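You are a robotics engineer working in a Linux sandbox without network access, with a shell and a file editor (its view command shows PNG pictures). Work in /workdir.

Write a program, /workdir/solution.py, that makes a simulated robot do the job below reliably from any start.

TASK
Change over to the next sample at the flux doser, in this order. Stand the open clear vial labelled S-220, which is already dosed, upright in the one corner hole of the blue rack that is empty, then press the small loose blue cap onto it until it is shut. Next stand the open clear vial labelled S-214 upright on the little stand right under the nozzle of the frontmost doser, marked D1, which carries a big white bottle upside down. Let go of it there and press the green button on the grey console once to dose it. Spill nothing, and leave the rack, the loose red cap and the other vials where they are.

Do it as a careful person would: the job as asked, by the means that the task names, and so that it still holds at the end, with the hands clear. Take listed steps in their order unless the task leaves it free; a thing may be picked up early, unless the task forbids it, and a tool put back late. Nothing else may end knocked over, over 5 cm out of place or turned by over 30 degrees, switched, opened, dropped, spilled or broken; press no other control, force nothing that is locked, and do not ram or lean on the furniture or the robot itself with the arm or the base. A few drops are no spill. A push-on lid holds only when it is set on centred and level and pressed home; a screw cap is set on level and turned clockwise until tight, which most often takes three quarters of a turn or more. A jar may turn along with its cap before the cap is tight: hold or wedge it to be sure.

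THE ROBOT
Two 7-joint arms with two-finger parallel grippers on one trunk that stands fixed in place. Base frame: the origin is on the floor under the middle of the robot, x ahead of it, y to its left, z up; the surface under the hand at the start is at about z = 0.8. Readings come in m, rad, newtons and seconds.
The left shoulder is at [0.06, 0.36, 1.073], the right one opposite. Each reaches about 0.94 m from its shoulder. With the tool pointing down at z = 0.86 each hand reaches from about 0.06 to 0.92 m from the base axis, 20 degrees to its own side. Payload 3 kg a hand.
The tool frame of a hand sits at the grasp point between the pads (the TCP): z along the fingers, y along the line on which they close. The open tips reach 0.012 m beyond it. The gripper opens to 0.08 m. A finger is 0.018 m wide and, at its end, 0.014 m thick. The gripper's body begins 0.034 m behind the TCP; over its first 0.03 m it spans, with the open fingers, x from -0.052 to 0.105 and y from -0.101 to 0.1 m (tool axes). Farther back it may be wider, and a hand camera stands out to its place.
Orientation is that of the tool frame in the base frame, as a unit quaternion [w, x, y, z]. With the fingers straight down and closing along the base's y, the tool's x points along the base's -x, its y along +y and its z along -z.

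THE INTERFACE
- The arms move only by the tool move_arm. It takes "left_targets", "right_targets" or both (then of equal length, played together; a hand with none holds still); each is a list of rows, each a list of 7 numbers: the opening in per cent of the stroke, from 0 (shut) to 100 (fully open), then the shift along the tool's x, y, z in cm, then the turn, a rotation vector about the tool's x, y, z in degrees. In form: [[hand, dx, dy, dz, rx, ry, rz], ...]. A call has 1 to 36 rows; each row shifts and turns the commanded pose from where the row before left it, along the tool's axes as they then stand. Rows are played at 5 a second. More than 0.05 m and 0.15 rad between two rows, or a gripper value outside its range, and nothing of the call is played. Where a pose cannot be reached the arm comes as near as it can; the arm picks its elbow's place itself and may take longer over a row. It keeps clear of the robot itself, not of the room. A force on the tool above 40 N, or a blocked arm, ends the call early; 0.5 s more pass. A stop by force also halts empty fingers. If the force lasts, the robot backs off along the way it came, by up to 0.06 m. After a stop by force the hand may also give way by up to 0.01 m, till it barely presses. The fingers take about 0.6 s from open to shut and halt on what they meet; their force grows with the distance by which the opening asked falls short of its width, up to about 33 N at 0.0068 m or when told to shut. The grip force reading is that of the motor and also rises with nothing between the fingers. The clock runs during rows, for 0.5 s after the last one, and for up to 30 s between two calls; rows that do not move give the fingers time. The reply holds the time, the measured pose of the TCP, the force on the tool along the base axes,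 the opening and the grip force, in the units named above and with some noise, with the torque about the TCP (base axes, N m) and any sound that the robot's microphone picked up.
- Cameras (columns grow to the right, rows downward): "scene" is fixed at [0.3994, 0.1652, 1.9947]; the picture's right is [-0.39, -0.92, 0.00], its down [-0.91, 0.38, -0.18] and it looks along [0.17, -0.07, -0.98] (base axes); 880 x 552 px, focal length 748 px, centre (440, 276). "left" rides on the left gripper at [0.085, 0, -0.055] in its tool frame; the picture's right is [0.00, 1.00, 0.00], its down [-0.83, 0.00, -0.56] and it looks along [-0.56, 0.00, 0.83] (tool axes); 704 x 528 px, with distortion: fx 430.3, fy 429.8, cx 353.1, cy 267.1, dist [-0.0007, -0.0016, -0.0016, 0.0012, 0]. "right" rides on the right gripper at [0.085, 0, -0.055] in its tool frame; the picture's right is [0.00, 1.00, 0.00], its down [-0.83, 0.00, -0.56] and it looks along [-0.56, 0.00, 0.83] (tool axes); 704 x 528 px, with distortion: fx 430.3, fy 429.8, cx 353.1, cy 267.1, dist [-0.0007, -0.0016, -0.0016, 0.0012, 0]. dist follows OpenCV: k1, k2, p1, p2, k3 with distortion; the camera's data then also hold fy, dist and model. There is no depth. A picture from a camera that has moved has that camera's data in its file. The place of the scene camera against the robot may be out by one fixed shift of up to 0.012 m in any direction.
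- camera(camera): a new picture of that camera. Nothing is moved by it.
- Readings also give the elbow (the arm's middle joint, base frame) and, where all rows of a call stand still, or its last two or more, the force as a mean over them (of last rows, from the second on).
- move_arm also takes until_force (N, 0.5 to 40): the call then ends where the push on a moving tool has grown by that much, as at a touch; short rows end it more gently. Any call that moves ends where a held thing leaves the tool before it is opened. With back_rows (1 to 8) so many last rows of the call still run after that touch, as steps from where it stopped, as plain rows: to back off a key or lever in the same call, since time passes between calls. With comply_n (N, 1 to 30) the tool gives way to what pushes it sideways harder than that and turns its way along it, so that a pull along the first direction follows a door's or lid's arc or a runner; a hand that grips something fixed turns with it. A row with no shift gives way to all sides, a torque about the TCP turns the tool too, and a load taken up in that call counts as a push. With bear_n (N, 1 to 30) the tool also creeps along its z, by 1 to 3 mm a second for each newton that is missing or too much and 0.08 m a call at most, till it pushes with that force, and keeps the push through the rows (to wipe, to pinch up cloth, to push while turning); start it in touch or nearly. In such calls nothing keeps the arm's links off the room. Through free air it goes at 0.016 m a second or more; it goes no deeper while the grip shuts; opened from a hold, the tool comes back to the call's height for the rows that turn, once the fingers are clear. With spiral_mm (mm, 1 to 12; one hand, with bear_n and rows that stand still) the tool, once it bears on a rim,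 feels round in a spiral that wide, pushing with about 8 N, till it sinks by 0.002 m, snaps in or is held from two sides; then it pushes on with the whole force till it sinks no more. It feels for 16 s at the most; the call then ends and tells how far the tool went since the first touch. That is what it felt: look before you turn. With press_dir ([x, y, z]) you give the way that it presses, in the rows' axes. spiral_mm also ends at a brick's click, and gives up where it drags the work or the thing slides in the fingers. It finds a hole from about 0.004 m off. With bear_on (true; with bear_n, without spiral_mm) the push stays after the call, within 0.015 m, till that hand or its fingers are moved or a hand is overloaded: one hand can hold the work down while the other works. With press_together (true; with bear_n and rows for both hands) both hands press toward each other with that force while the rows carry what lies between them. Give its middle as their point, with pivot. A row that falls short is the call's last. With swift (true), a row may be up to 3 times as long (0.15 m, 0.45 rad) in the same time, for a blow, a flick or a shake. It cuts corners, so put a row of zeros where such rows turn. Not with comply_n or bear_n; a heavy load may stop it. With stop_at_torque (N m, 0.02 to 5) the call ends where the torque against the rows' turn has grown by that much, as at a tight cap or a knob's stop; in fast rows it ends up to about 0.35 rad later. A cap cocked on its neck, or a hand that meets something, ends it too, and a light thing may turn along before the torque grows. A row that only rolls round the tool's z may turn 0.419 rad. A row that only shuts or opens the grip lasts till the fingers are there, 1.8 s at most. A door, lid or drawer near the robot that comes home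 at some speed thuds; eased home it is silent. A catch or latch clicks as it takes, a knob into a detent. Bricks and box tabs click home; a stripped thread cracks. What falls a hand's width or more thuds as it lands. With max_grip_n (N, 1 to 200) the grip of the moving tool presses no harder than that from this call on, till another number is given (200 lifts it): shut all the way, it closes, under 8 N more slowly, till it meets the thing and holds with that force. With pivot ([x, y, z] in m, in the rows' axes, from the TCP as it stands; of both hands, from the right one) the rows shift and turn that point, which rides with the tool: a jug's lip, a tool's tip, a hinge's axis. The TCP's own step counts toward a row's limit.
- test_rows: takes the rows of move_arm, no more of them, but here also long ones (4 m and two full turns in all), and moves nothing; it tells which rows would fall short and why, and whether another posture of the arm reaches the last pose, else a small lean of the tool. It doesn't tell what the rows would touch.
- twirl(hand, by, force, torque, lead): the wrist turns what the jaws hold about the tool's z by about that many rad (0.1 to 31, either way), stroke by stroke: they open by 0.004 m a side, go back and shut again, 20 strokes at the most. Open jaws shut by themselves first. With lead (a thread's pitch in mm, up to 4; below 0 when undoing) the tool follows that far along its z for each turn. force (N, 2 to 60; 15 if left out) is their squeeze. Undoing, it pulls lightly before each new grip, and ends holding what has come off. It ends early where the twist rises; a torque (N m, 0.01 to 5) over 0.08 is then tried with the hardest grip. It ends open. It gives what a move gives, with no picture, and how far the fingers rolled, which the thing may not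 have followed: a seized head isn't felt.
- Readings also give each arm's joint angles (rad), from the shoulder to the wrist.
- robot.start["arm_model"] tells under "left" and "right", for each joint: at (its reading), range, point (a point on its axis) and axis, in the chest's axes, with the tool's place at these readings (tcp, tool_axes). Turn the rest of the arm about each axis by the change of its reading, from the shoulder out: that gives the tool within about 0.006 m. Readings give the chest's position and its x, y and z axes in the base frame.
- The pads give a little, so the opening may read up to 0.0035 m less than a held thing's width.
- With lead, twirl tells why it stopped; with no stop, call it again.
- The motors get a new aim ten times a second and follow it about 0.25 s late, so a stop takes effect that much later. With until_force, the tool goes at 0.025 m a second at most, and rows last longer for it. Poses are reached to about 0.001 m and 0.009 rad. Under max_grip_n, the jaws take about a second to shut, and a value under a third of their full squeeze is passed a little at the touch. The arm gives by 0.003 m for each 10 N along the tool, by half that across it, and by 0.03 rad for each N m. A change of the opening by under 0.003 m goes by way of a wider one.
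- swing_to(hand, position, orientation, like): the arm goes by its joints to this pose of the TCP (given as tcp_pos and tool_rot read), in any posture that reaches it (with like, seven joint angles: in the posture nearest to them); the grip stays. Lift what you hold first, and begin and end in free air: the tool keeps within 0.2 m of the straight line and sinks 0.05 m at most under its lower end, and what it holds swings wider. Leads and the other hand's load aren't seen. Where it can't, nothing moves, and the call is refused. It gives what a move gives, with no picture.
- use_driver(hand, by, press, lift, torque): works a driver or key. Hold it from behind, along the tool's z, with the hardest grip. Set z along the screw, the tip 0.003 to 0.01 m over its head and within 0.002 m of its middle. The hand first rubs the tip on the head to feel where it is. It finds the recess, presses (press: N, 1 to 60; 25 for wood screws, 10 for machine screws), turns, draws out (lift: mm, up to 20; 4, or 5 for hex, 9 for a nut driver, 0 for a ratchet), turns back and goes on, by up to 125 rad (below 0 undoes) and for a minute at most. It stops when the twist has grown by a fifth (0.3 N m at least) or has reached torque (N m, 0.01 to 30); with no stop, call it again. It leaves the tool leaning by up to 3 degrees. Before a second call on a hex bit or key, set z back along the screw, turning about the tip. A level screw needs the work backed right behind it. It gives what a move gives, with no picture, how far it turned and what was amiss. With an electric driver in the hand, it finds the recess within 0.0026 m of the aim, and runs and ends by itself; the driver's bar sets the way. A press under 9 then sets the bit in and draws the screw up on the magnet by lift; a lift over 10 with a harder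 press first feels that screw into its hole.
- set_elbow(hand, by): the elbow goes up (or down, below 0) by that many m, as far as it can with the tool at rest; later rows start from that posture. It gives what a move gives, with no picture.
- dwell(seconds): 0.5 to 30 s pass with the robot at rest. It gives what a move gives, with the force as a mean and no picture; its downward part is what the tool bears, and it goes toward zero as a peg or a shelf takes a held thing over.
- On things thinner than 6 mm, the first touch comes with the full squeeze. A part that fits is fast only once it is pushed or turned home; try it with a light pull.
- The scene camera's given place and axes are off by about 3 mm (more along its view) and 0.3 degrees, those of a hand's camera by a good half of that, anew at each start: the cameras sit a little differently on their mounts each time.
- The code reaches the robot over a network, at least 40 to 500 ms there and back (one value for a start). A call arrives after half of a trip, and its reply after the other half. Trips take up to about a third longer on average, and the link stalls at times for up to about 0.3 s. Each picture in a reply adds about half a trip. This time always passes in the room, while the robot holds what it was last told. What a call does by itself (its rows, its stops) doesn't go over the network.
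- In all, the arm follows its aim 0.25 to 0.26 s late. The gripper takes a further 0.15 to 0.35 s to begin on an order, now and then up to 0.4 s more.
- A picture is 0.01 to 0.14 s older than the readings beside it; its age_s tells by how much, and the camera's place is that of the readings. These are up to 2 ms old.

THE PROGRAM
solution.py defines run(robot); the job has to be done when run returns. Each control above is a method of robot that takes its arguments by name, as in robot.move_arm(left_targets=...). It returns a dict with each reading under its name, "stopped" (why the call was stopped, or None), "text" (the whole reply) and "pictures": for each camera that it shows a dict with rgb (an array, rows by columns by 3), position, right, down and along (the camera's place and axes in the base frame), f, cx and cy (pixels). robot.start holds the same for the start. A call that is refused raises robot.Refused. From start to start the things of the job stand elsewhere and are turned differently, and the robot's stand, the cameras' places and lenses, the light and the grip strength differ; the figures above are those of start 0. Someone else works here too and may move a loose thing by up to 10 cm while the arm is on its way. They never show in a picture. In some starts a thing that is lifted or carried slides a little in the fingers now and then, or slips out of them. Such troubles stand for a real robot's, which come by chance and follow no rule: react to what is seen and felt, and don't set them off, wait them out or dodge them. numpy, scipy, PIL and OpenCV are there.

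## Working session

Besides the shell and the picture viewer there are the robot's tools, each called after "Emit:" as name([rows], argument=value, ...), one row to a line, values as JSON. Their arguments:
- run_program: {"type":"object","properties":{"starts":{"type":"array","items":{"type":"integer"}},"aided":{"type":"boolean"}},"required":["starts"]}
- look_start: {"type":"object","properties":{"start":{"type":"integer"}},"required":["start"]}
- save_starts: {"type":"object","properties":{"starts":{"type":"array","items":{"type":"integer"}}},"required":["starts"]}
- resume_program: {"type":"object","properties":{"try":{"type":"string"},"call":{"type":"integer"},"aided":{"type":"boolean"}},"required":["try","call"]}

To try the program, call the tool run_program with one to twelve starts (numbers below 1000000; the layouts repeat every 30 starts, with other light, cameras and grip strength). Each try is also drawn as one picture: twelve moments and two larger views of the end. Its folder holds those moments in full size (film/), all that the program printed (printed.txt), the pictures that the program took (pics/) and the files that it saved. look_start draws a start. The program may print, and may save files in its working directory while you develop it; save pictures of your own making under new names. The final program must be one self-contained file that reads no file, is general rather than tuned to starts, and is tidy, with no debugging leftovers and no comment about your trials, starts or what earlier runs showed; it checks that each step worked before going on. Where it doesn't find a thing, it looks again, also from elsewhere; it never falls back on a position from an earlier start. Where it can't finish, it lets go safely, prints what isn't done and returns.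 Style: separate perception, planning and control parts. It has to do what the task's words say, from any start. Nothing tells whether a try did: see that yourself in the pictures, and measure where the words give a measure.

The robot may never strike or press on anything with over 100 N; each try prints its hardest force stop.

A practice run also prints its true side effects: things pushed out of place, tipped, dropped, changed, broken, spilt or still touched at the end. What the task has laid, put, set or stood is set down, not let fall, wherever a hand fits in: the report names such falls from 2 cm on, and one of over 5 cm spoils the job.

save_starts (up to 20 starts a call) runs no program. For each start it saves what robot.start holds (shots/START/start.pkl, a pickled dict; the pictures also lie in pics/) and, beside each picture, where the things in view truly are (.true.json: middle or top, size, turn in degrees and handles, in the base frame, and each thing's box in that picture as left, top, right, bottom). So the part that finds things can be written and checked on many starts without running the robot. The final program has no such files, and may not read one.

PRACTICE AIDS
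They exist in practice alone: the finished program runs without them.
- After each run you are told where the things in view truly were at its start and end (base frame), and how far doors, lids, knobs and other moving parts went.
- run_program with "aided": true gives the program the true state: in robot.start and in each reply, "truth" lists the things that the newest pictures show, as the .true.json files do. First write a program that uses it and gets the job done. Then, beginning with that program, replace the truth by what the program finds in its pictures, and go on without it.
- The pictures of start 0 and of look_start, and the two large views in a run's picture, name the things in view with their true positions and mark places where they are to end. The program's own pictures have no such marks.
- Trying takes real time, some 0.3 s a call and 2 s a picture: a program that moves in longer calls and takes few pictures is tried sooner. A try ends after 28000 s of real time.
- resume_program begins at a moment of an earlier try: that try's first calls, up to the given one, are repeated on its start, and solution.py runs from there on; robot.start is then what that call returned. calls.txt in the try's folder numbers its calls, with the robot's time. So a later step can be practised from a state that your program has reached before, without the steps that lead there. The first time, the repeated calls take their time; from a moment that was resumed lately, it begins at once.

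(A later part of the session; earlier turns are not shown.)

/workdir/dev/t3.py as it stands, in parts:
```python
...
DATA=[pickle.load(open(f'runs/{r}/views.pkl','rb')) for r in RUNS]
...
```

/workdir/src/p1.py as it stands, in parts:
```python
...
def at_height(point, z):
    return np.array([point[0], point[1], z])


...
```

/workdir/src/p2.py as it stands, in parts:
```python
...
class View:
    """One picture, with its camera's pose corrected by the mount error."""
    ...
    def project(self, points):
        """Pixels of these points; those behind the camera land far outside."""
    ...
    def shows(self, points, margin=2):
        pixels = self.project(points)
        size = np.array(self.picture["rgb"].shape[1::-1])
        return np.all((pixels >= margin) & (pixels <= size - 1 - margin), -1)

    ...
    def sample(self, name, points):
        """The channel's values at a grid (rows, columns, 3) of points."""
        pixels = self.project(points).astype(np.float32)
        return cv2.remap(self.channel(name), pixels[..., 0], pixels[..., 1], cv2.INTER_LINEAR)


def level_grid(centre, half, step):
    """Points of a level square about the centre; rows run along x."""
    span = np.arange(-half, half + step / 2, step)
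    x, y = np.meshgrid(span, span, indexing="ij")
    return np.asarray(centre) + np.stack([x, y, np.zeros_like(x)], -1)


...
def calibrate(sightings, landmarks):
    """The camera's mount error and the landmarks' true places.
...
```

```bash
cd /workdir; ls; ls dev src runs; cat src/p1.py src/p2.py
```

```text
crop.py
dev
pics
runs
shots
solution.py
src
start0
tab.py
dev:
base.py
collect.py
geo.py
kin.py
m1.py
m2.py
m3.py
m4.py
m5.py
m6.py
mont.py
t1.py
t2.py
t3.py

runs:
002_start1
004_start0
005_start0
006_start0
007_start0
008_start12
009_start1
009_start20
009_start25
009_start7

src:
p1.py
p2.py
p3.py
p4.py
"""Sample change-over at the flux doser.

The right hand racks the dosed vial, caps it and draws the next vial from the
rack. The left hand takes that vial from the side, because only a level hand
fits under the nozzle, and stands it in the doser's cup. Then the green button
is pressed once.

Parts: geometry, perception, planning, control, job. Lengths are in metres,
angles in radians, places in the base frame.
"""
from dataclasses import dataclass

import cv2
import numpy as np
from scipy.optimize import least_squares
from scipy.spatial.transform import Rotation

# ----------------------------------------------------------------------------
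# Geometry
# ----------------------------------------------------------------------------

UP = np.array([0.0, 0.0, 1.0])


def unit(vector):
    vector = np.asarray(vector, float)
    return vector / np.linalg.norm(vector, axis=-1, keepdims=True)


def heading(angle):
    """The level unit vector at this angle from the base's x."""
    return np.array([np.cos(angle), np.sin(angle), 0.0])


def bearing(vector):
    return float(np.arctan2(vector[1], vector[0]))


def wrap(angle):
    return (angle + np.pi) % (2 * np.pi) - np.pi


def rotation(vector):
    return Rotation.from_rotvec(vector).as_matrix()


def rotation_vector(matrix):
    return Rotation.from_matrix(matrix).as_rotvec()


def at_height(point, z):
    return np.array([point[0], point[1], z])


def level_distance(a, b):
    return float(np.hypot(a[0] - b[0], a[1] - b[1]))


@dataclass
class Frame:
    """A level frame on the bench; heights in it are those of the base frame."""
    origin: np.ndarray
    angle: float

    def place(self, x, y, z=0.0):
        return (at_height(self.origin, z) + x * heading(self.angle)
                + y * heading(self.angle + np.pi / 2))

    def local(self, points):
        return (np.asarray(points) - at_height(self.origin, 0.0)) @ rotation(self.angle * UP)


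# ----------------------------------------------------------------------------
# Perception
# ----------------------------------------------------------------------------

class View:
    """One picture, with its camera's pose corrected by the mount error."""

    def __init__(self, picture, mount=None):
        mount = np.zeros(6) if mount is None else mount
        axes = np.column_stack([picture[name] for name in ("right", "down", "along")])
        self.picture = picture
        self.eye = np.asarray(picture["position"]) + axes @ mount[:3]
        self.axes = axes @ rotation(mount[3:])
        self._channels = {}

    def project(self, points):
        """Pixels of these points; those behind the camera land far outside."""
        local = (np.asarray(points) - self.eye) @ self.axes
        depth = np.maximum(local[..., 2], 1e-3)
        x, y = (np.clip(local[..., i] / depth, -2.0, 2.0) for i in (0, 1))
        lens = self.picture
        k1, k2, p1, p2, k3 = lens.get("dist", np.zeros(5))
        r2 = x * x + y * y
        radial = 1 + r2 * (k1 + r2 * (k2 + r2 * k3))
        u = x * radial + 2 * p1 * x * y + p2 * (r2 + 2 * x * x)
        v = y * radial + 2 * p2 * x * y + p1 * (r2 + 2 * y * y)
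        return np.stack([lens["cx"] + lens["f"] * u, lens["cy"] + lens.get("fy", lens["f"]) * v], -1)

    def shows(self, points, margin=2):
        pixels = self.project(points)
        size = np.array(self.picture["rgb"].shape[1::-1])
        return np.all((pixels >= margin) & (pixels <= size - 1 - margin), -1)

    def channel(self, name):
        """How much of a colour each pixel has, in grey levels."""
        if name not in self._channels:
            r, g, b = np.moveaxis(self.picture["rgb"].astype(np.float32), -1, 0)
            self._channels[name] = {
                "light": lambda: (r + g + b) / 3,
                "white": lambda: np.minimum(np.minimum(r, g), b),
                "blue": lambda: b - (r + g) / 2,
                "green": lambda: g - np.maximum(r, b),
                "yellow": lambda: np.minimum(r, g) - b,
            }[name]()
        return self._channels[name]

    def sample(self, name, points):
        """The channel's values at a grid (rows, columns, 3) of points."""
        pixels = self.project(points).astype(np.float32)
        return cv2.remap(self.channel(name), pixels[..., 0], pixels[..., 1], cv2.INTER_LINEAR)


def level_grid(centre, half, step):
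    """Points of a level square about the centre; rows run along x."""
    span = np.arange(-half, half + step / 2, step)
    x, y = np.meshgrid(span, span, indexing="ij")
    return np.asarray(centre) + np.stack([x, y, np.zeros_like(x)], -1)


def circle(centre, radius, count=24):
    angles = np.linspace(0, 2 * np.pi, count, endpoint=False)
    return np.asarray(centre) + radius * np.stack([np.cos(angles), np.sin(angles), 0 * angles], -1)


def colour_spots(view, colour, radius, centre, half, step=0.002):
    """Middles of the round patches of this colour and size in a level square."""
    grid = level_grid(centre, half, step)
    amount = view.sample(colour, grid)
    mask = (amount > 22) & (amount > 0.38 * view.sample("light", grid))
    mask = cv2.morphologyEx(mask.astype(np.uint8), cv2.MORPH_OPEN, np.ones((3, 3), np.uint8))
    count, labels = cv2.connectedComponents(mask)
    spots = []
    for label in range(1, count):
        points = grid[labels == label]
        if not 0.5 < len(points) * step ** 2 / (np.pi * radius ** 2) < 2.2:
            continue
        narrow, wide = 2 * np.sqrt(np.linalg.eigvalsh(np.cov(points[:, :2].T))) / radius
        if 0.65 < narrow < 1.35 and wide < 1.8:
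            spots.append(points.mean(0))
    return spots


def find_console(view):
    """The console's frame: at the green button, with the blue one along its -y."""
    middle = np.array([0.65, 0.0, 0.858])
    blues = colour_spots(view, "blue", 0.0108, middle, 0.5)
    for green in colour_spots(view, "green", 0.0108, middle, 0.5):
        around = circle(green, 0.022)[None]
        on_panel = np.median(view.sample("white", around)) > 90
        for blue in blues:
            if on_panel and abs(level_distance(green, blue) - 0.048) < 0.006:
                return Frame(green, bearing(green - blue) - np.pi / 2)
    return None


@dataclass
class Shape:
    """An upright cylinder, or a ring if it has a bore, that stands out by its colour."""
    colour: str
    radius: float
    height: float
    bore: float = 0.0


@dataclass
class Fit:
    centre: np.ndarray
    axis: np.ndarray
    support: float      # the share of the outline that edges in the picture confirm


def outline(view, shape, centre, axis, count=72):
    """Points of the shape's silhouette, and the ways in which its colour ends there."""
    first = unit(np.cross([0.0, 1.0, 0.0], axis))
    angles = np.linspace(0, 2 * np.pi, count, endpoint=False)[:, None]
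    radial = np.cos(angles) * first + np.sin(angles) * np.cross(axis, first)
    points, ways = [], []
    for radius, sense in ((shape.radius, 1), (shape.bore, -1)):
        if radius:
            middle = centre + radius * radial
            facing = np.sum(sense * radial * unit(view.eye - middle), 1, keepdims=True)
            points.append(middle - np.tanh(facing / 0.03) * shape.height / 2 * axis)
            ways.append(sense * radial)
    return np.vstack(points), np.vstack(ways)


def edge_offsets(view, colour, points, ways, reach):
    """How far along each way the colour falls most steeply, and whether it does so clearly."""
    steps = np.linspace(-reach, reach, 41)
    lines = points[:, None] + steps[None, :, None] * ways[:, None]
    profiles = cv2.GaussianBlur(view.sample(colour, lines), (9, 1), 1.5, borderType=cv2.BORDER_REPLICATE)
    fall = -np.gradient(profiles, axis=1)
    index = np.arange(len(points))
    peak = 1 + np.argmax(fall[:, 1:-1], 1)
    before, top, after = (fall[index, peak + k] for k in (-1, 0, 1))
    between = 0.5 * (before - after) / np.minimum(before - 2 * top + after, -1e-6)
    drop = profiles[index, np.maximum(peak - 6, 0)] - profiles[index, np.minimum(peak + 6, len(steps) - 1)]
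    clear = (top >= before) & (top >= after) & (drop > 10) & view.shows(lines).all(1)
    return steps[peak] + np.clip(between, -1, 1) * (steps[1] - steps[0]), clear


def fit_shape(view, shape, centre, freedom=2, reach=0.004):
    """Fit the shape to the picture's edges, from a guess that is off by less than reach.

    It may shift sideways (freedom 2), also up and down (3) and also tilt (5).
    """
    def posed(values):
        full = np.r_[values, np.zeros(5 - len(values))]
        return centre + full[:3], unit(UP + np.r_[full[3:], 0.0] / shape.radius)

    centre = np.asarray(centre, float)
    pixel = np.linalg.norm(centre - view.eye) / view.picture["f"]
    values, support = np.zeros(freedom), 0.0
    for search in (reach, max(0.002, 3 * pixel), max(0.0012, 3 * pixel)):
        points, ways = outline(view, shape, *posed(values))
        offsets, clear = edge_offsets(view, shape.colour, points, ways, search)
        if clear.sum() < 12:
            return Fit(*posed(values), 0.0)
        edges = view.project(points + offsets[:, None] * ways)[clear]
        tangent = view.project(points + 1e-4 * np.cross(posed(values)[1], ways)) - view.project(points)
        normal = unit(tangent[clear] @ np.array([[0.0, 1.0], [-1.0, 0.0]]))

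        def misses(trial):
            return np.sum((view.project(outline(view, shape, *posed(trial))[0][clear]) - edges) * normal, 1)

        result = least_squares(misses, values, loss="cauchy", f_scale=max(0.5, 0.1 * search / pixel),
                               x_scale=1e-3, xtol=1e-4, ftol=1e-4)
        values = result.x
        support = np.sum(np.abs(result.fun) < max(0.8, 0.0004 / pixel)) / len(points)
    return Fit(*posed(values), support)


def calibrate(sightings, landmarks):
    """The camera's mount error and the landmarks' true places.

    sightings holds (picture, index of the landmark, pixel); the landmarks'
    heights are known and their level places only roughly.
    """
    def placed(values):
        return landmarks + np.column_stack([values[6:].reshape(-1, 2), np.zeros(len(landmarks))])

    def misses(values):
        places = placed(values)
        errors = [View(picture, values[:6]).project(places[index]) - pixel for picture, index, pixel in sightings]
        return np.r_[np.ravel(errors) / 0.3, values[:3] / 0.004, values[3:6] / 0.004]

    result = least_squares(misses, np.zeros(6 + 2 * len(landmarks)), loss="soft_l1", f_scale=2.0, x_scale=1e-3)
    return result.x[:6], placed(result.x), 0.3 * float(np.sqrt(np.mean(result.fun[:-6] ** 2)))
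```

```bash
cd /workdir; cat src/p3.py src/p4.py dev/collect.py dev/t3.py dev/t1.py
```

```text
# ----------------------------------------------------------------------------
# Planning
# ----------------------------------------------------------------------------

SHOULDERS = {"left": np.array([0.06, 0.36, 1.073]), "right": np.array([0.06, -0.36, 1.073])}
EASY_REACH = 0.775              # level distance from the shoulder, fingers down
CAMERA_PLACE = np.array([0.085, 0.0, -0.055])       # in the tool's frame
CAMERA_TILT = np.radians(34.1)                      # from the tool's z towards its -x


@dataclass
class Pose:
    position: np.ndarray
    axes: np.ndarray

    def shifted(self, shift):
        return Pose(self.position + shift, self.axes)


def fingers_down(position, yaw):
    """The camera stands behind the fingers and looks along heading(yaw)."""
    return Pose(np.asarray(position, float), rotation(yaw * UP) @ np.diag([-1.0, 1.0, -1.0]))


def fingers_level(position, yaw, dip=0.0):
    """The fingers point along heading(yaw), dipped, with the camera on top."""
    forward = np.cos(dip) * heading(yaw) - np.sin(dip) * UP
    across = heading(yaw - np.pi / 2)
    return Pose(np.asarray(position, float), np.column_stack([np.cross(across, forward), across, forward]))


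def natural_yaw(side, point):
    """The yaw at which the wrist is unwound over this point."""
    return bearing(point - SHOULDERS[side])


def within_reach(side, point):
    """The point, drawn towards the shoulder if it lies too far out."""
    excess = max(0.0, level_distance(point, SHOULDERS[side]) - EASY_REACH)
    return point - excess * heading(natural_yaw(side, point))


def overview_pose(point, height):
    """The camera looks straight down on the point from this height over it."""
    axes = fingers_down(point, 0.0).axes @ rotation([0.0, CAMERA_TILT, 0.0])
    return Pose(point + height * UP - axes @ CAMERA_PLACE, axes)


def calibration_poses(side, point):
    """Views of one point with the hand turned and placed differently."""
    poses = []
    for turn, ahead, height in ((-1.3, 0.03, 0.08), (0.0, 0.07, 0.075), (0.6, -0.02, 0.12), (1.8, 0.03, 0.08)):
        yaw = natural_yaw(side, point) + turn
        poses.append(fingers_down(within_reach(side, point - ahead * heading(yaw) + height * UP), yaw))
    return poses


# ----------------------------------------------------------------------------
# Control
# ----------------------------------------------------------------------------

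FULL_STROKE = 0.08
ROW_TIME = 0.2
MAX_ROWS = 36


class Link:
    """The robot's controls and its latest readings."""

    def __init__(self, robot):
        self.robot = robot
        self.readings = robot.start

    def call(self, control, **arguments):
        self.readings = getattr(self.robot, control)(**arguments)
        return self.readings["stopped"]

    def picture(self, camera):
        return self.robot.camera(camera=camera)["pictures"][camera]


class Hand:
    """One arm with its gripper and camera."""

    def __init__(self, link, side):
        self.link = link
        self.side = side
        self.opening = FULL_STROKE
        self.mount = np.zeros(6)

    def reading(self, name):
        return self.link.readings[f"{self.side}_{name}"]

    @property
    def pose(self):
        w, x, y, z = self.reading("tool_rot")
        return Pose(np.array(self.reading("tcp_pos")), Rotation.from_quat([x, y, z, w]).as_matrix())

    def look(self):
        return View(self.link.picture(self.side), self.mount)

    def _row(self, shift=(0.0, 0.0, 0.0), turn=(0.0, 0.0, 0.0)):
        values = [100 * self.opening / FULL_STROKE, *np.multiply(shift, 100), *np.degrees(turn)]
        return [float(value) for value in values]

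    def _leg(self, start, goal, speed, eased):
        """Rows along the straight line between two poses."""
        shift = goal.position - start.position
        turn = rotation_vector(start.axes.T @ goal.axes)
        steps = max(np.linalg.norm(shift) / (speed * ROW_TIME), np.linalg.norm(turn) / 0.14)
        count = max(1, int(np.ceil(steps)))
        weights = np.ones(count)
        if eased and steps > 0.5:
            weights = np.r_[0.25, 0.6, weights, 0.6, 0.25]
        rows, axes = [], start.axes
        for share in weights / weights.sum():
            rows.append(self._row(axes.T @ shift * share, turn * share))
            axes = axes @ rotation(turn * share)
        return rows

    def _play(self, rows, **options):
        for first in range(0, len(rows), MAX_ROWS):
            stopped = self.link.call("move_arm", **{f"{self.side}_targets": rows[first:first + MAX_ROWS]}, **options)
            if stopped:
                return stopped
        return None

    def move(self, *poses, speed=0.2, **options):
        """Go through the poses; tells why the arm was stopped, if it was."""
        rows, start = [], self.pose
        for goal in poses:
            rows += self._leg(start, goal, speed, eased=not options)
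            start = goal
        return self._play(rows + [self._row()], **options)

    def trim(self, goal, tolerance=0.0003):
        """Take out what the arm's own play leaves between it and the goal."""
        for _ in range(5):
            if np.linalg.norm(goal.position - self.pose.position) <= tolerance:
                return
            self.move(goal, speed=0.05)

    def set_opening(self, width, **options):
        self.opening = width
        self._play([self._row()] * 3, **options)

import pickle
def run(robot):
    L=Link(robot); l,r=Hand(L,'left'),Hand(L,'right'); V=[]
    def snap(h,tag):
        p=L.picture(h.side); V.append((tag,h.side,p,h.pose.position,h.pose.axes)); return View(p)
    def go(h,*P,**k):
        s=h.move(*P,**k); print(h.side,np.round(1000*(h.pose.position-P[-1].position),1),round(np.degrees(np.linalg.norm(rotation_vector(h.pose.axes.T@P[-1].axes))),1),h.reading('joint angles'),s)
    T={}
    for t in robot.start['truth']: T.setdefault(t['name'],np.array(t.get('centre') or t.get('top')))
    yawr=np.radians([t for t in robot.start['truth'] if t['name']=='corner blue rack well'][0]['yaw']+90)
    con=Frame(T['dose button'],0.0)
    go(l,fingers_down([0.33,0.30,1.2],0))
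    go(r,overview_pose(con.place(-0.1,-0.2,0.86),0.40)); snap(r,'survey')
    for P in calibration_poses('right',con.place(0,-0.024,0.86)): go(r,P); snap(r,'cal')
    yaw=wrap(2*yawr)/2
    v=T['dosed sample vial']
    go(r,fingers_down(at_height(v,0.98),0),fingers_down(at_height(v,0.91),0)); snap(r,'vial')
    c=con.place(-0.159,-0.072,0.96)
    go(r,fingers_down(at_height(v,0.96),0),fingers_down(c,0),fingers_down(at_height(c,0.91),0)); snap(r,'cap')
    g=T['corner blue rack well']; rack=Frame(g,yawr); m=rack.place(-0.021,0.063,0.97)
    go(r,fingers_down(c,0),fingers_down(m,yaw)); snap(r,'rack')
    go(r,fingers_down(at_height(g,0.93),yaw)); snap(r,'hole')
    go(r,fingers_down(at_height(g,1.05),yaw),fingers_down([0.42,-0.35,1.1],0))
    go(l,fingers_down([0.4,0.12,1.15],0))
    for P in calibration_poses('left',con.place(0,-0.024,0.86)): go(l,P); snap(l,'cal')
    S=con.place(0.177,0.2975,1.01); a=np.radians(45)
    W=np.array([0.48,0.08,1.12])
    go(l,fingers_down(W,0))
    go(l,Pose(W,rotation([1.0,0,0])@fingers_down(W,0).axes))
    go(l,fingers_level(W,1.0,0.3))
    go(l,fingers_level(S-0.17*heading(a)+0.09*UP,a,0.0)); snap(l,'cup')
    go(l,fingers_level(S-0.09*heading(a)+0.06*UP,a,0.0)); snap(l,'cup')
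    H=np.array([0.58,0.03,1.045])
    go(l,fingers_level(S-0.15*heading(a)+0.06*UP,a,0.0),fingers_level(H-[0.1,0,0],0))
    r.set_opening(0.031)
    go(r,fingers_down(H+[0,-0.2,0.027],0.58),fingers_down(H+[0,0,0.027],0.58)); snap(l,'hand')
    l.set_opening(0.05)
    print(robot.test_rows(left_targets=l._leg(l.pose,fingers_level(H,0),0.05,False))['text'])
    go(l,fingers_level(H,0),speed=0.03,until_force=5); snap(l,'hand'); snap(r,'hand')
    print(L.readings['text'])
    pickle.dump((V,T,yawr),open('views.pkl','wb'))
import pickle,json,time,sys
exec(open('src/p1.py').read()+open('src/p2.py').read())
np.set_printoptions(precision=2,suppress=True,linewidth=200)
RUNS=['008_start12','009_start20','009_start1','009_start25','009_start7']
DATA=[pickle.load(open(f'runs/{r}/views.pkl','rb')) for r in RUNS]
def docal(V,T,side,r=0.0095,h=0.005,z=0.8585,verbose=False):
    b=np.round(T['dose button'],3); b[2]=z; L=np.array([b,b-[0,0.048,0]]); m=None
    for it in range(2):
        S=[];sup=[]
        for tag,sd,p,_,_ in V:
            if tag=='cal' and sd==side:
                v=View(p,m)
                for i,c in enumerate(('green','blue')):
                    sp=colour_spots(v,c,0.0105,L[i],0.03,0.001)
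                    if sp:
                        f=fit_shape(v,Shape(c,r,h),sp[0],3,0.003); S.append((p,i,v.project(f.centre))); sup.append((f.support,1000*(f.centre[2]-z)))
        m,L2,rms=calibrate(S,L)
    if verbose: print(side,'mount',1000*m,'err',1000*(L2-L)[:,:2].ravel(),'rms %.2f'%rms,'sup',np.min(sup,0)[0].round(2),'dz',np.mean(sup,0)[1].round(2),len(S))
    return m,rms
if __name__=='__main__':
  for r,h in((0.0095,0.005),(0.01,0.005),(0.01,0.004),(0.01,0.006)):
    print(r,h)
    for V,T,_ in DATA[:3]:
        for side in('right','left'): docal(V,T,side,r,h,0.861-h/2,True)
import pickle,json,time
exec(open('src/p1.py').read()+open('src/p2.py').read())
def truth(s):
    T={}
    for c in ['scene','left','right']:
        for t in json.load(open(f'shots/{s}/pics/000_{c}.true.json'))['things']: T.setdefault(t['name'],[]).append(t)
    return T
for s in range(30):
    d=pickle.load(open(f'shots/{s}/start.pkl','rb')); b=np.array(truth(s)['dose button'][0]['centre']); o=[]
    for c,p in d['pictures'].items():
        f=find_console(View(p)); o.append((c,None if f is None else (np.round(1000*(f.origin-b)[:2]).tolist(),round(np.degrees(f.angle)))))
    print(s,*o)
```

```bash
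cd /workdir; cat dev/geo.py dev/mont.py; cat > /tmp/a.py <<'E'
exec(open('dev/t3.py').read().split("if __name__")[0])
V,T,yawr=DATA[0]
for k,v in T.items(): print(k,v)
import json
print(json.dumps(json.load(open('shots/0/pics/000_left.true.json'))['things'][:60])[:100])
ims=[]
for V,T,_ in DATA[:3]:
  for tag,sd,p,_,_ in V:
    if tag=='cal' and sd=='right':
        v=View(p); c=v.project(T['dose button']-[0,0.024,0]).astype(int)
        im=cv2.copyMakeBorder(p['rgb'],130,130,130,130,cv2.BORDER_CONSTANT)[c[1]:c[1]+260,c[0]:c[0]+260]
        ims.append(cv2.resize(im,None,fx=1.6,fy=1.6,interpolation=cv2.INTER_CUBIC))
M=np.vstack([np.hstack(ims[i*4:i*4+4]) for i in range(3)])
cv2.imwrite('/tmp/m.png',M[...,::-1])
E
python3 /tmp/a.py
```

```text
import numpy as np,cv2,pickle
def proj(p,P):
    P=np.asarray(P,float)-p['position']; z=P@p['along']; x=P@p['right']/z; y=P@p['down']/z
    if 'dist' in p:
        k1,k2,p1,p2,k3=p['dist']; r2=x*x+y*y; s=1+k1*r2+k2*r2**2+k3*r2**3
        x,y=x*s+2*p1*x*y+p2*(r2+2*x*x), y*s+p1*(r2+2*y*y)+2*p2*x*y
    return np.stack([p['cx']+p['f']*x,p['cy']+p.get('fy',p['f'])*y],-1)
def plane(p,O,ex,ey,nx,ny,res):
    U,V=np.meshgrid(np.arange(nx)*res,np.arange(ny)*res)
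    uv=proj(p,np.asarray(O)+U[...,None]*np.asarray(ex)+V[...,None]*np.asarray(ey)).astype('f')
    return cv2.remap(p['rgb'],uv[...,0],uv[...,1],cv2.INTER_CUBIC)
import sys,cv2,numpy as np
# mont.py out cols scale rot files...
out,cols,sc,rot=sys.argv[1],int(sys.argv[2]),float(sys.argv[3]),int(sys.argv[4])
ims=[cv2.imread(f) for f in sys.argv[5:]]
h,w=ims[0].shape[:2]
ims=[cv2.resize(i[::-1,::-1] if rot else i,(int(w*sc),int(h*sc)),interpolation=cv2.INTER_AREA if sc<1 else cv2.INTER_CUBIC) for i in ims]
while len(ims)%cols: ims.append(ims[0]*0)
cv2.imwrite(out,np.vstack([np.hstack(ims[i:i+cols]) for i in range(0,len(ims),cols)]))
dosed sample vial [ 0.28 -0.11  0.83]
corner blue rack well [ 0.45 -0.3   0.8 ]
sample vial [ 0.41 -0.17  0.83]
first doser stand [0.71 0.32 0.99]
dose button [0.53 0.02 0.86]
dosing cap [0.71 0.32 1.29]
front mixer clamp [0.47 0.43 1.27]
front mixer cup [0.48 0.43 1.21]
flux bottle [0.71 0.32 1.43]
doser dial [0.53 0.14 0.86]
extraction switch [0.53 0.21 0.86]
jar lid [ 0.42 -0.39  0.86]
grams dial [0.53 0.08 0.86]
main switch [0.61 0.21 0.86]
[{"name": "dosed sample vial", "centre": [0.442, -0.095, 0.831], "size": [0.032, 0.031, 0.062], "yaw
```

View /tmp/m.png

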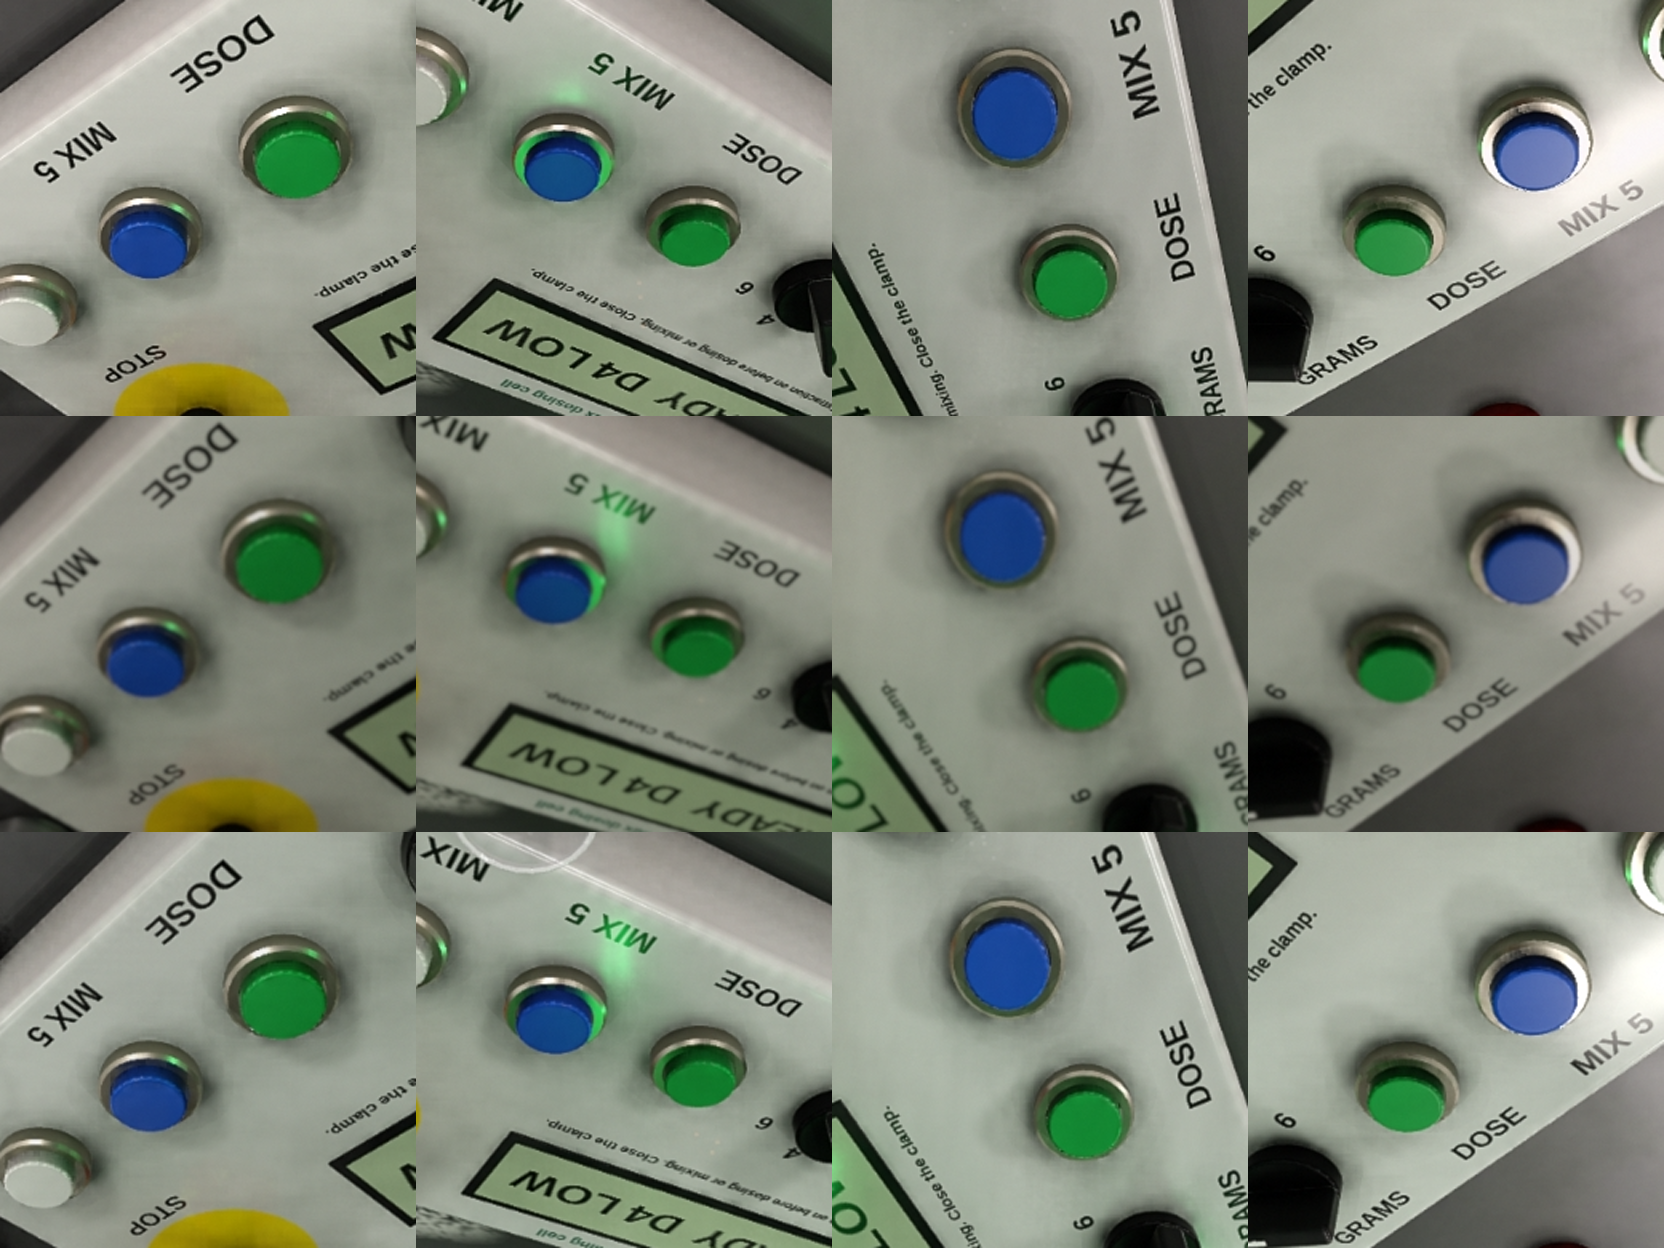

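```bash
cd /workdir; python3 - <<'E'
s=open('src/p2.py').read()
s=s[:s.index("def calibrate(")]
s+='''def peak_offset(scores):
    """Where a table of scores peaks, from its middle, to a fraction of a cell; and how high."""
    peak = np.array(np.unravel_index(np.argmax(scores), scores.shape))
    if np.any(peak == 0) or np.any(peak == np.array(scores.shape) - 1):
        return np.zeros(2), 0.0
    row, column = peak
    lines = (scores[row - 1:row + 2, column], scores[row, column - 1:column + 2])
    between = [0.5 * (a - c) / min(a - 2 * b + c, -1e-9) for a, b, c in lines]
    return peak + between - (np.array(scores.shape) - 1) / 2, float(scores[row, column])


def matching_marks(first, second, centre, reach):
    """Where two views place the same printed marks of a level panel: (marks, 2, 3)."""
    step, patch = 0.0003, 14
    grid = level_grid(centre, 0.08, step)
    maps = [cv2.GaussianBlur(view.sample("light", grid), (0, 0), 1.0) for view in (first, second)]
    wide = patch + int(reach / step)
    shared = (first.shows(grid) & second.shows(grid)).astype(np.uint8)
    shared = cv2.erode(shared, np.ones((2 * wide + 1,) * 2, np.uint8), borderValue=0)
    corners = cv2.goodFeaturesToTrack(maps[0], 60, 0.01, patch, mask=shared, blockSize=9)
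    pairs = []
    for column, row in [] if corners is None else corners[:, 0].astype(int):
        mark, field = (image[row - half:row + half + 1, column - half:column + half + 1]
                       for image, half in zip(maps, (patch, wide)))
        offset, score = peak_offset(cv2.matchTemplate(field, mark, cv2.TM_CCOEFF_NORMED))
        if score > 0.9:
            pairs.append([grid[row, column], grid[row, column] + np.r_[offset * step, 0.0]])
    return np.reshape(pairs, (-1, 2, 3))


def find_mount(pictures, centre):
    """The camera's mount error that makes its pictures of a level panel agree.

    Also tells on how many marks they then agree.
    """
    mount, agreeing = np.zeros(6), 0
    for reach, slack in ((0.012, 0.001), (0.002, 0.0002)):
        views = [View(picture, mount) for picture in pictures]
        links = [(i, j, matching_marks(views[i], views[j], centre, reach))
                 for i, j in combinations(range(len(views)), 2)]

        def replaced(index, points, trial):
            view = View(pictures[index], trial)
            rays = (points - views[index].eye) @ views[index].axes @ view.axes.T
            return view.eye[:2] + rays[:, :2] * (centre[2] - view.eye[2]) / rays[:, 2:]

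        def gaps(trial):
            return np.vstack([replaced(i, marks[:, 0], trial) - replaced(j, marks[:, 1], trial)
                              for i, j, marks in links])

        def misses(trial):
            return np.r_[gaps(trial).ravel() / slack, trial / 0.008]

        mount = least_squares(misses, mount, loss="cauchy", x_scale=1e-3).x
        agreeing = int(np.sum(np.linalg.norm(gaps(mount), axis=1) < 0.0004))
    return mount, agreeing
'''
open('src/p2.py','w').write(s)
s=open('src/p1.py').read()
s=s.replace("from dataclasses import dataclass\n","from dataclasses import dataclass\nfrom itertools import combinations\n")
open('src/p1.py','w').write(s)
E
cat > dev/t3.py <<'E'
import pickle,json,time,sys
exec(open('src/p1.py').read()+open('src/p2.py').read())
np.set_printoptions(precision=2,suppress=True,linewidth=200)
RUNS=['008_start12','009_start20','009_start1','009_start25','009_start7']
DATA=[pickle.load(open(f'runs/{r}/views.pkl','rb')) for r in RUNS]
def docal(V,T,side,z=0.85,sub=(0,1,2,3)):
    P=[p for tag,sd,p,_,_ in V if tag=='cal' and sd==side]
    return find_mount([P[i] for i in sub],at_height(T['dose button']+[0.0,-0.024,0],z))
if __name__=='__main__':
    for V,T,_ in DATA:
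        for side in('right','left'):
            t=time.time(); m,n=docal(V,T,side); 
            p=[x for x in V if x[0]=='cal' and x[1]==side][0]
            def tcperr(m):
                a,b=View(p[2]),View(p[2],m); q=p[3]+p[4][:,2]*0.02
                return 1000*(b.eye+b.axes@(a.axes.T@(q-a.eye))-q)@p[4]
            print(side,1000*m,n,'%.1fs'%(time.time()-t),tcperr(m),*[tcperr(docal(V,T,side,sub=s)[0])-tcperr(m) for s in((0,1,2),(1,2,3),(0,1,3))])
E
python3 dev/t3.py
```

```text
right [-1.34  3.13 -2.11  2.34 -3.29  2.46] 234 2.9s [-1.2  -1.77 -3.31] [-0.02 -0.05 -0.12] [-0.08  0.02 -0.01] [ 0.31 -0.   -0.42]
left [ 1.05 -0.35 -1.2  -1.32  0.88 -1.82] 230 2.6s [ 0.87  1.2  -0.9 ] [0.03 0.02 0.13] [-0.03 -0.16  0.01] [-0.38  0.12  0.46]
right [-0.21  2.92 -0.42  2.1   0.64 -0.33] 161 2.9s [-2.   -0.13 -1.81] [0.05 0.09 0.39] [ 0.27 -0.4   0.07] [-1.09 -0.08  1.58]
left [-0.39  1.64 -0.11  2.83 -1.97  0.52] 240 1.9s [-1.09 -0.62 -0.77] [0.04 0.11 0.08] [-0.05 -0.07  0.01] [-0.24  0.11  0.24]
right [-0.76 -1.31 -0.34  2.84 -3.87 -2.37] 205 1.8s [ 1.49 -1.12  0.7 ] [ 0.02 -0.02  0.19] [ 0.02 -0.24  0.04] [-0.48  0.07  0.6 ]
left [ 0.49 -1.02 -2.52  1.64 -4.35  0.46] 233 2.9s [ 2.38 -0.01 -1.37] [ 0.07 -0.    0.13] [-0.06 -0.24  0.  ] [-0.38  0.15  0.47]
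right [-1.71 -1.38  2.15 -4.06  0.69  0.59] 242 2.1s [-0.36 -1.66  2.2 ] [-0.1   0.14  0.34] [-0.06  0.09  0.11] [-0.89 -0.2   1.25]
left [-1.33 -0.19 -0.8  -3.78  1.64 -1.22] 217 2.1s [ 0.33 -1.12 -0.88] [-0.09  0.17 -0.21] [0.05 0.42 0.04] [ 0.77 -0.14 -0.9 ]
right [ 1.16  1.42  1.81  4.17  1.78 -1.53] 228 2.0s [-1.89  1.41  1.06] [0.12 0.03 0.18] [ 0.05 -0.21  0.03] [-0.51  0.13  0.71]
left [ 1.92 -1.5  -2.24 -0.23  1.32 -0.15] 245 2.1s [ 2.48  2.07 -1.03] [0.01 0.05 0.02] [ 0.02  0.06 -0.01] [-0.03 -0.03  0.07]
```

```bash
cd /workdir; cat > /tmp/a.py <<'E'
exec(open('dev/t3.py').read().split("if __name__")[0])
M=[(docal(V,T,'right')[0],docal(V,T,'left')[0]) for V,T,_ in DATA]
pickle.dump(M,open('dev/mounts.pkl','wb'))
ims=[]
for V,T,_ in DATA[1:4]:
  for tag,sd,p,_,_ in V:
    if tag in('survey','vial','hole'): ims.append(p['rgb'][::-1,::-1])
M=np.vstack([np.hstack(ims[i*3:i*3+3]) for i in range(3)])
cv2.imwrite('/tmp/m.png',cv2.resize(M[...,::-1],None,fx=.9,fy=.9,interpolation=cv2.INTER_AREA))
E
python3 /tmp/a.py
```

```text
(no output)
```

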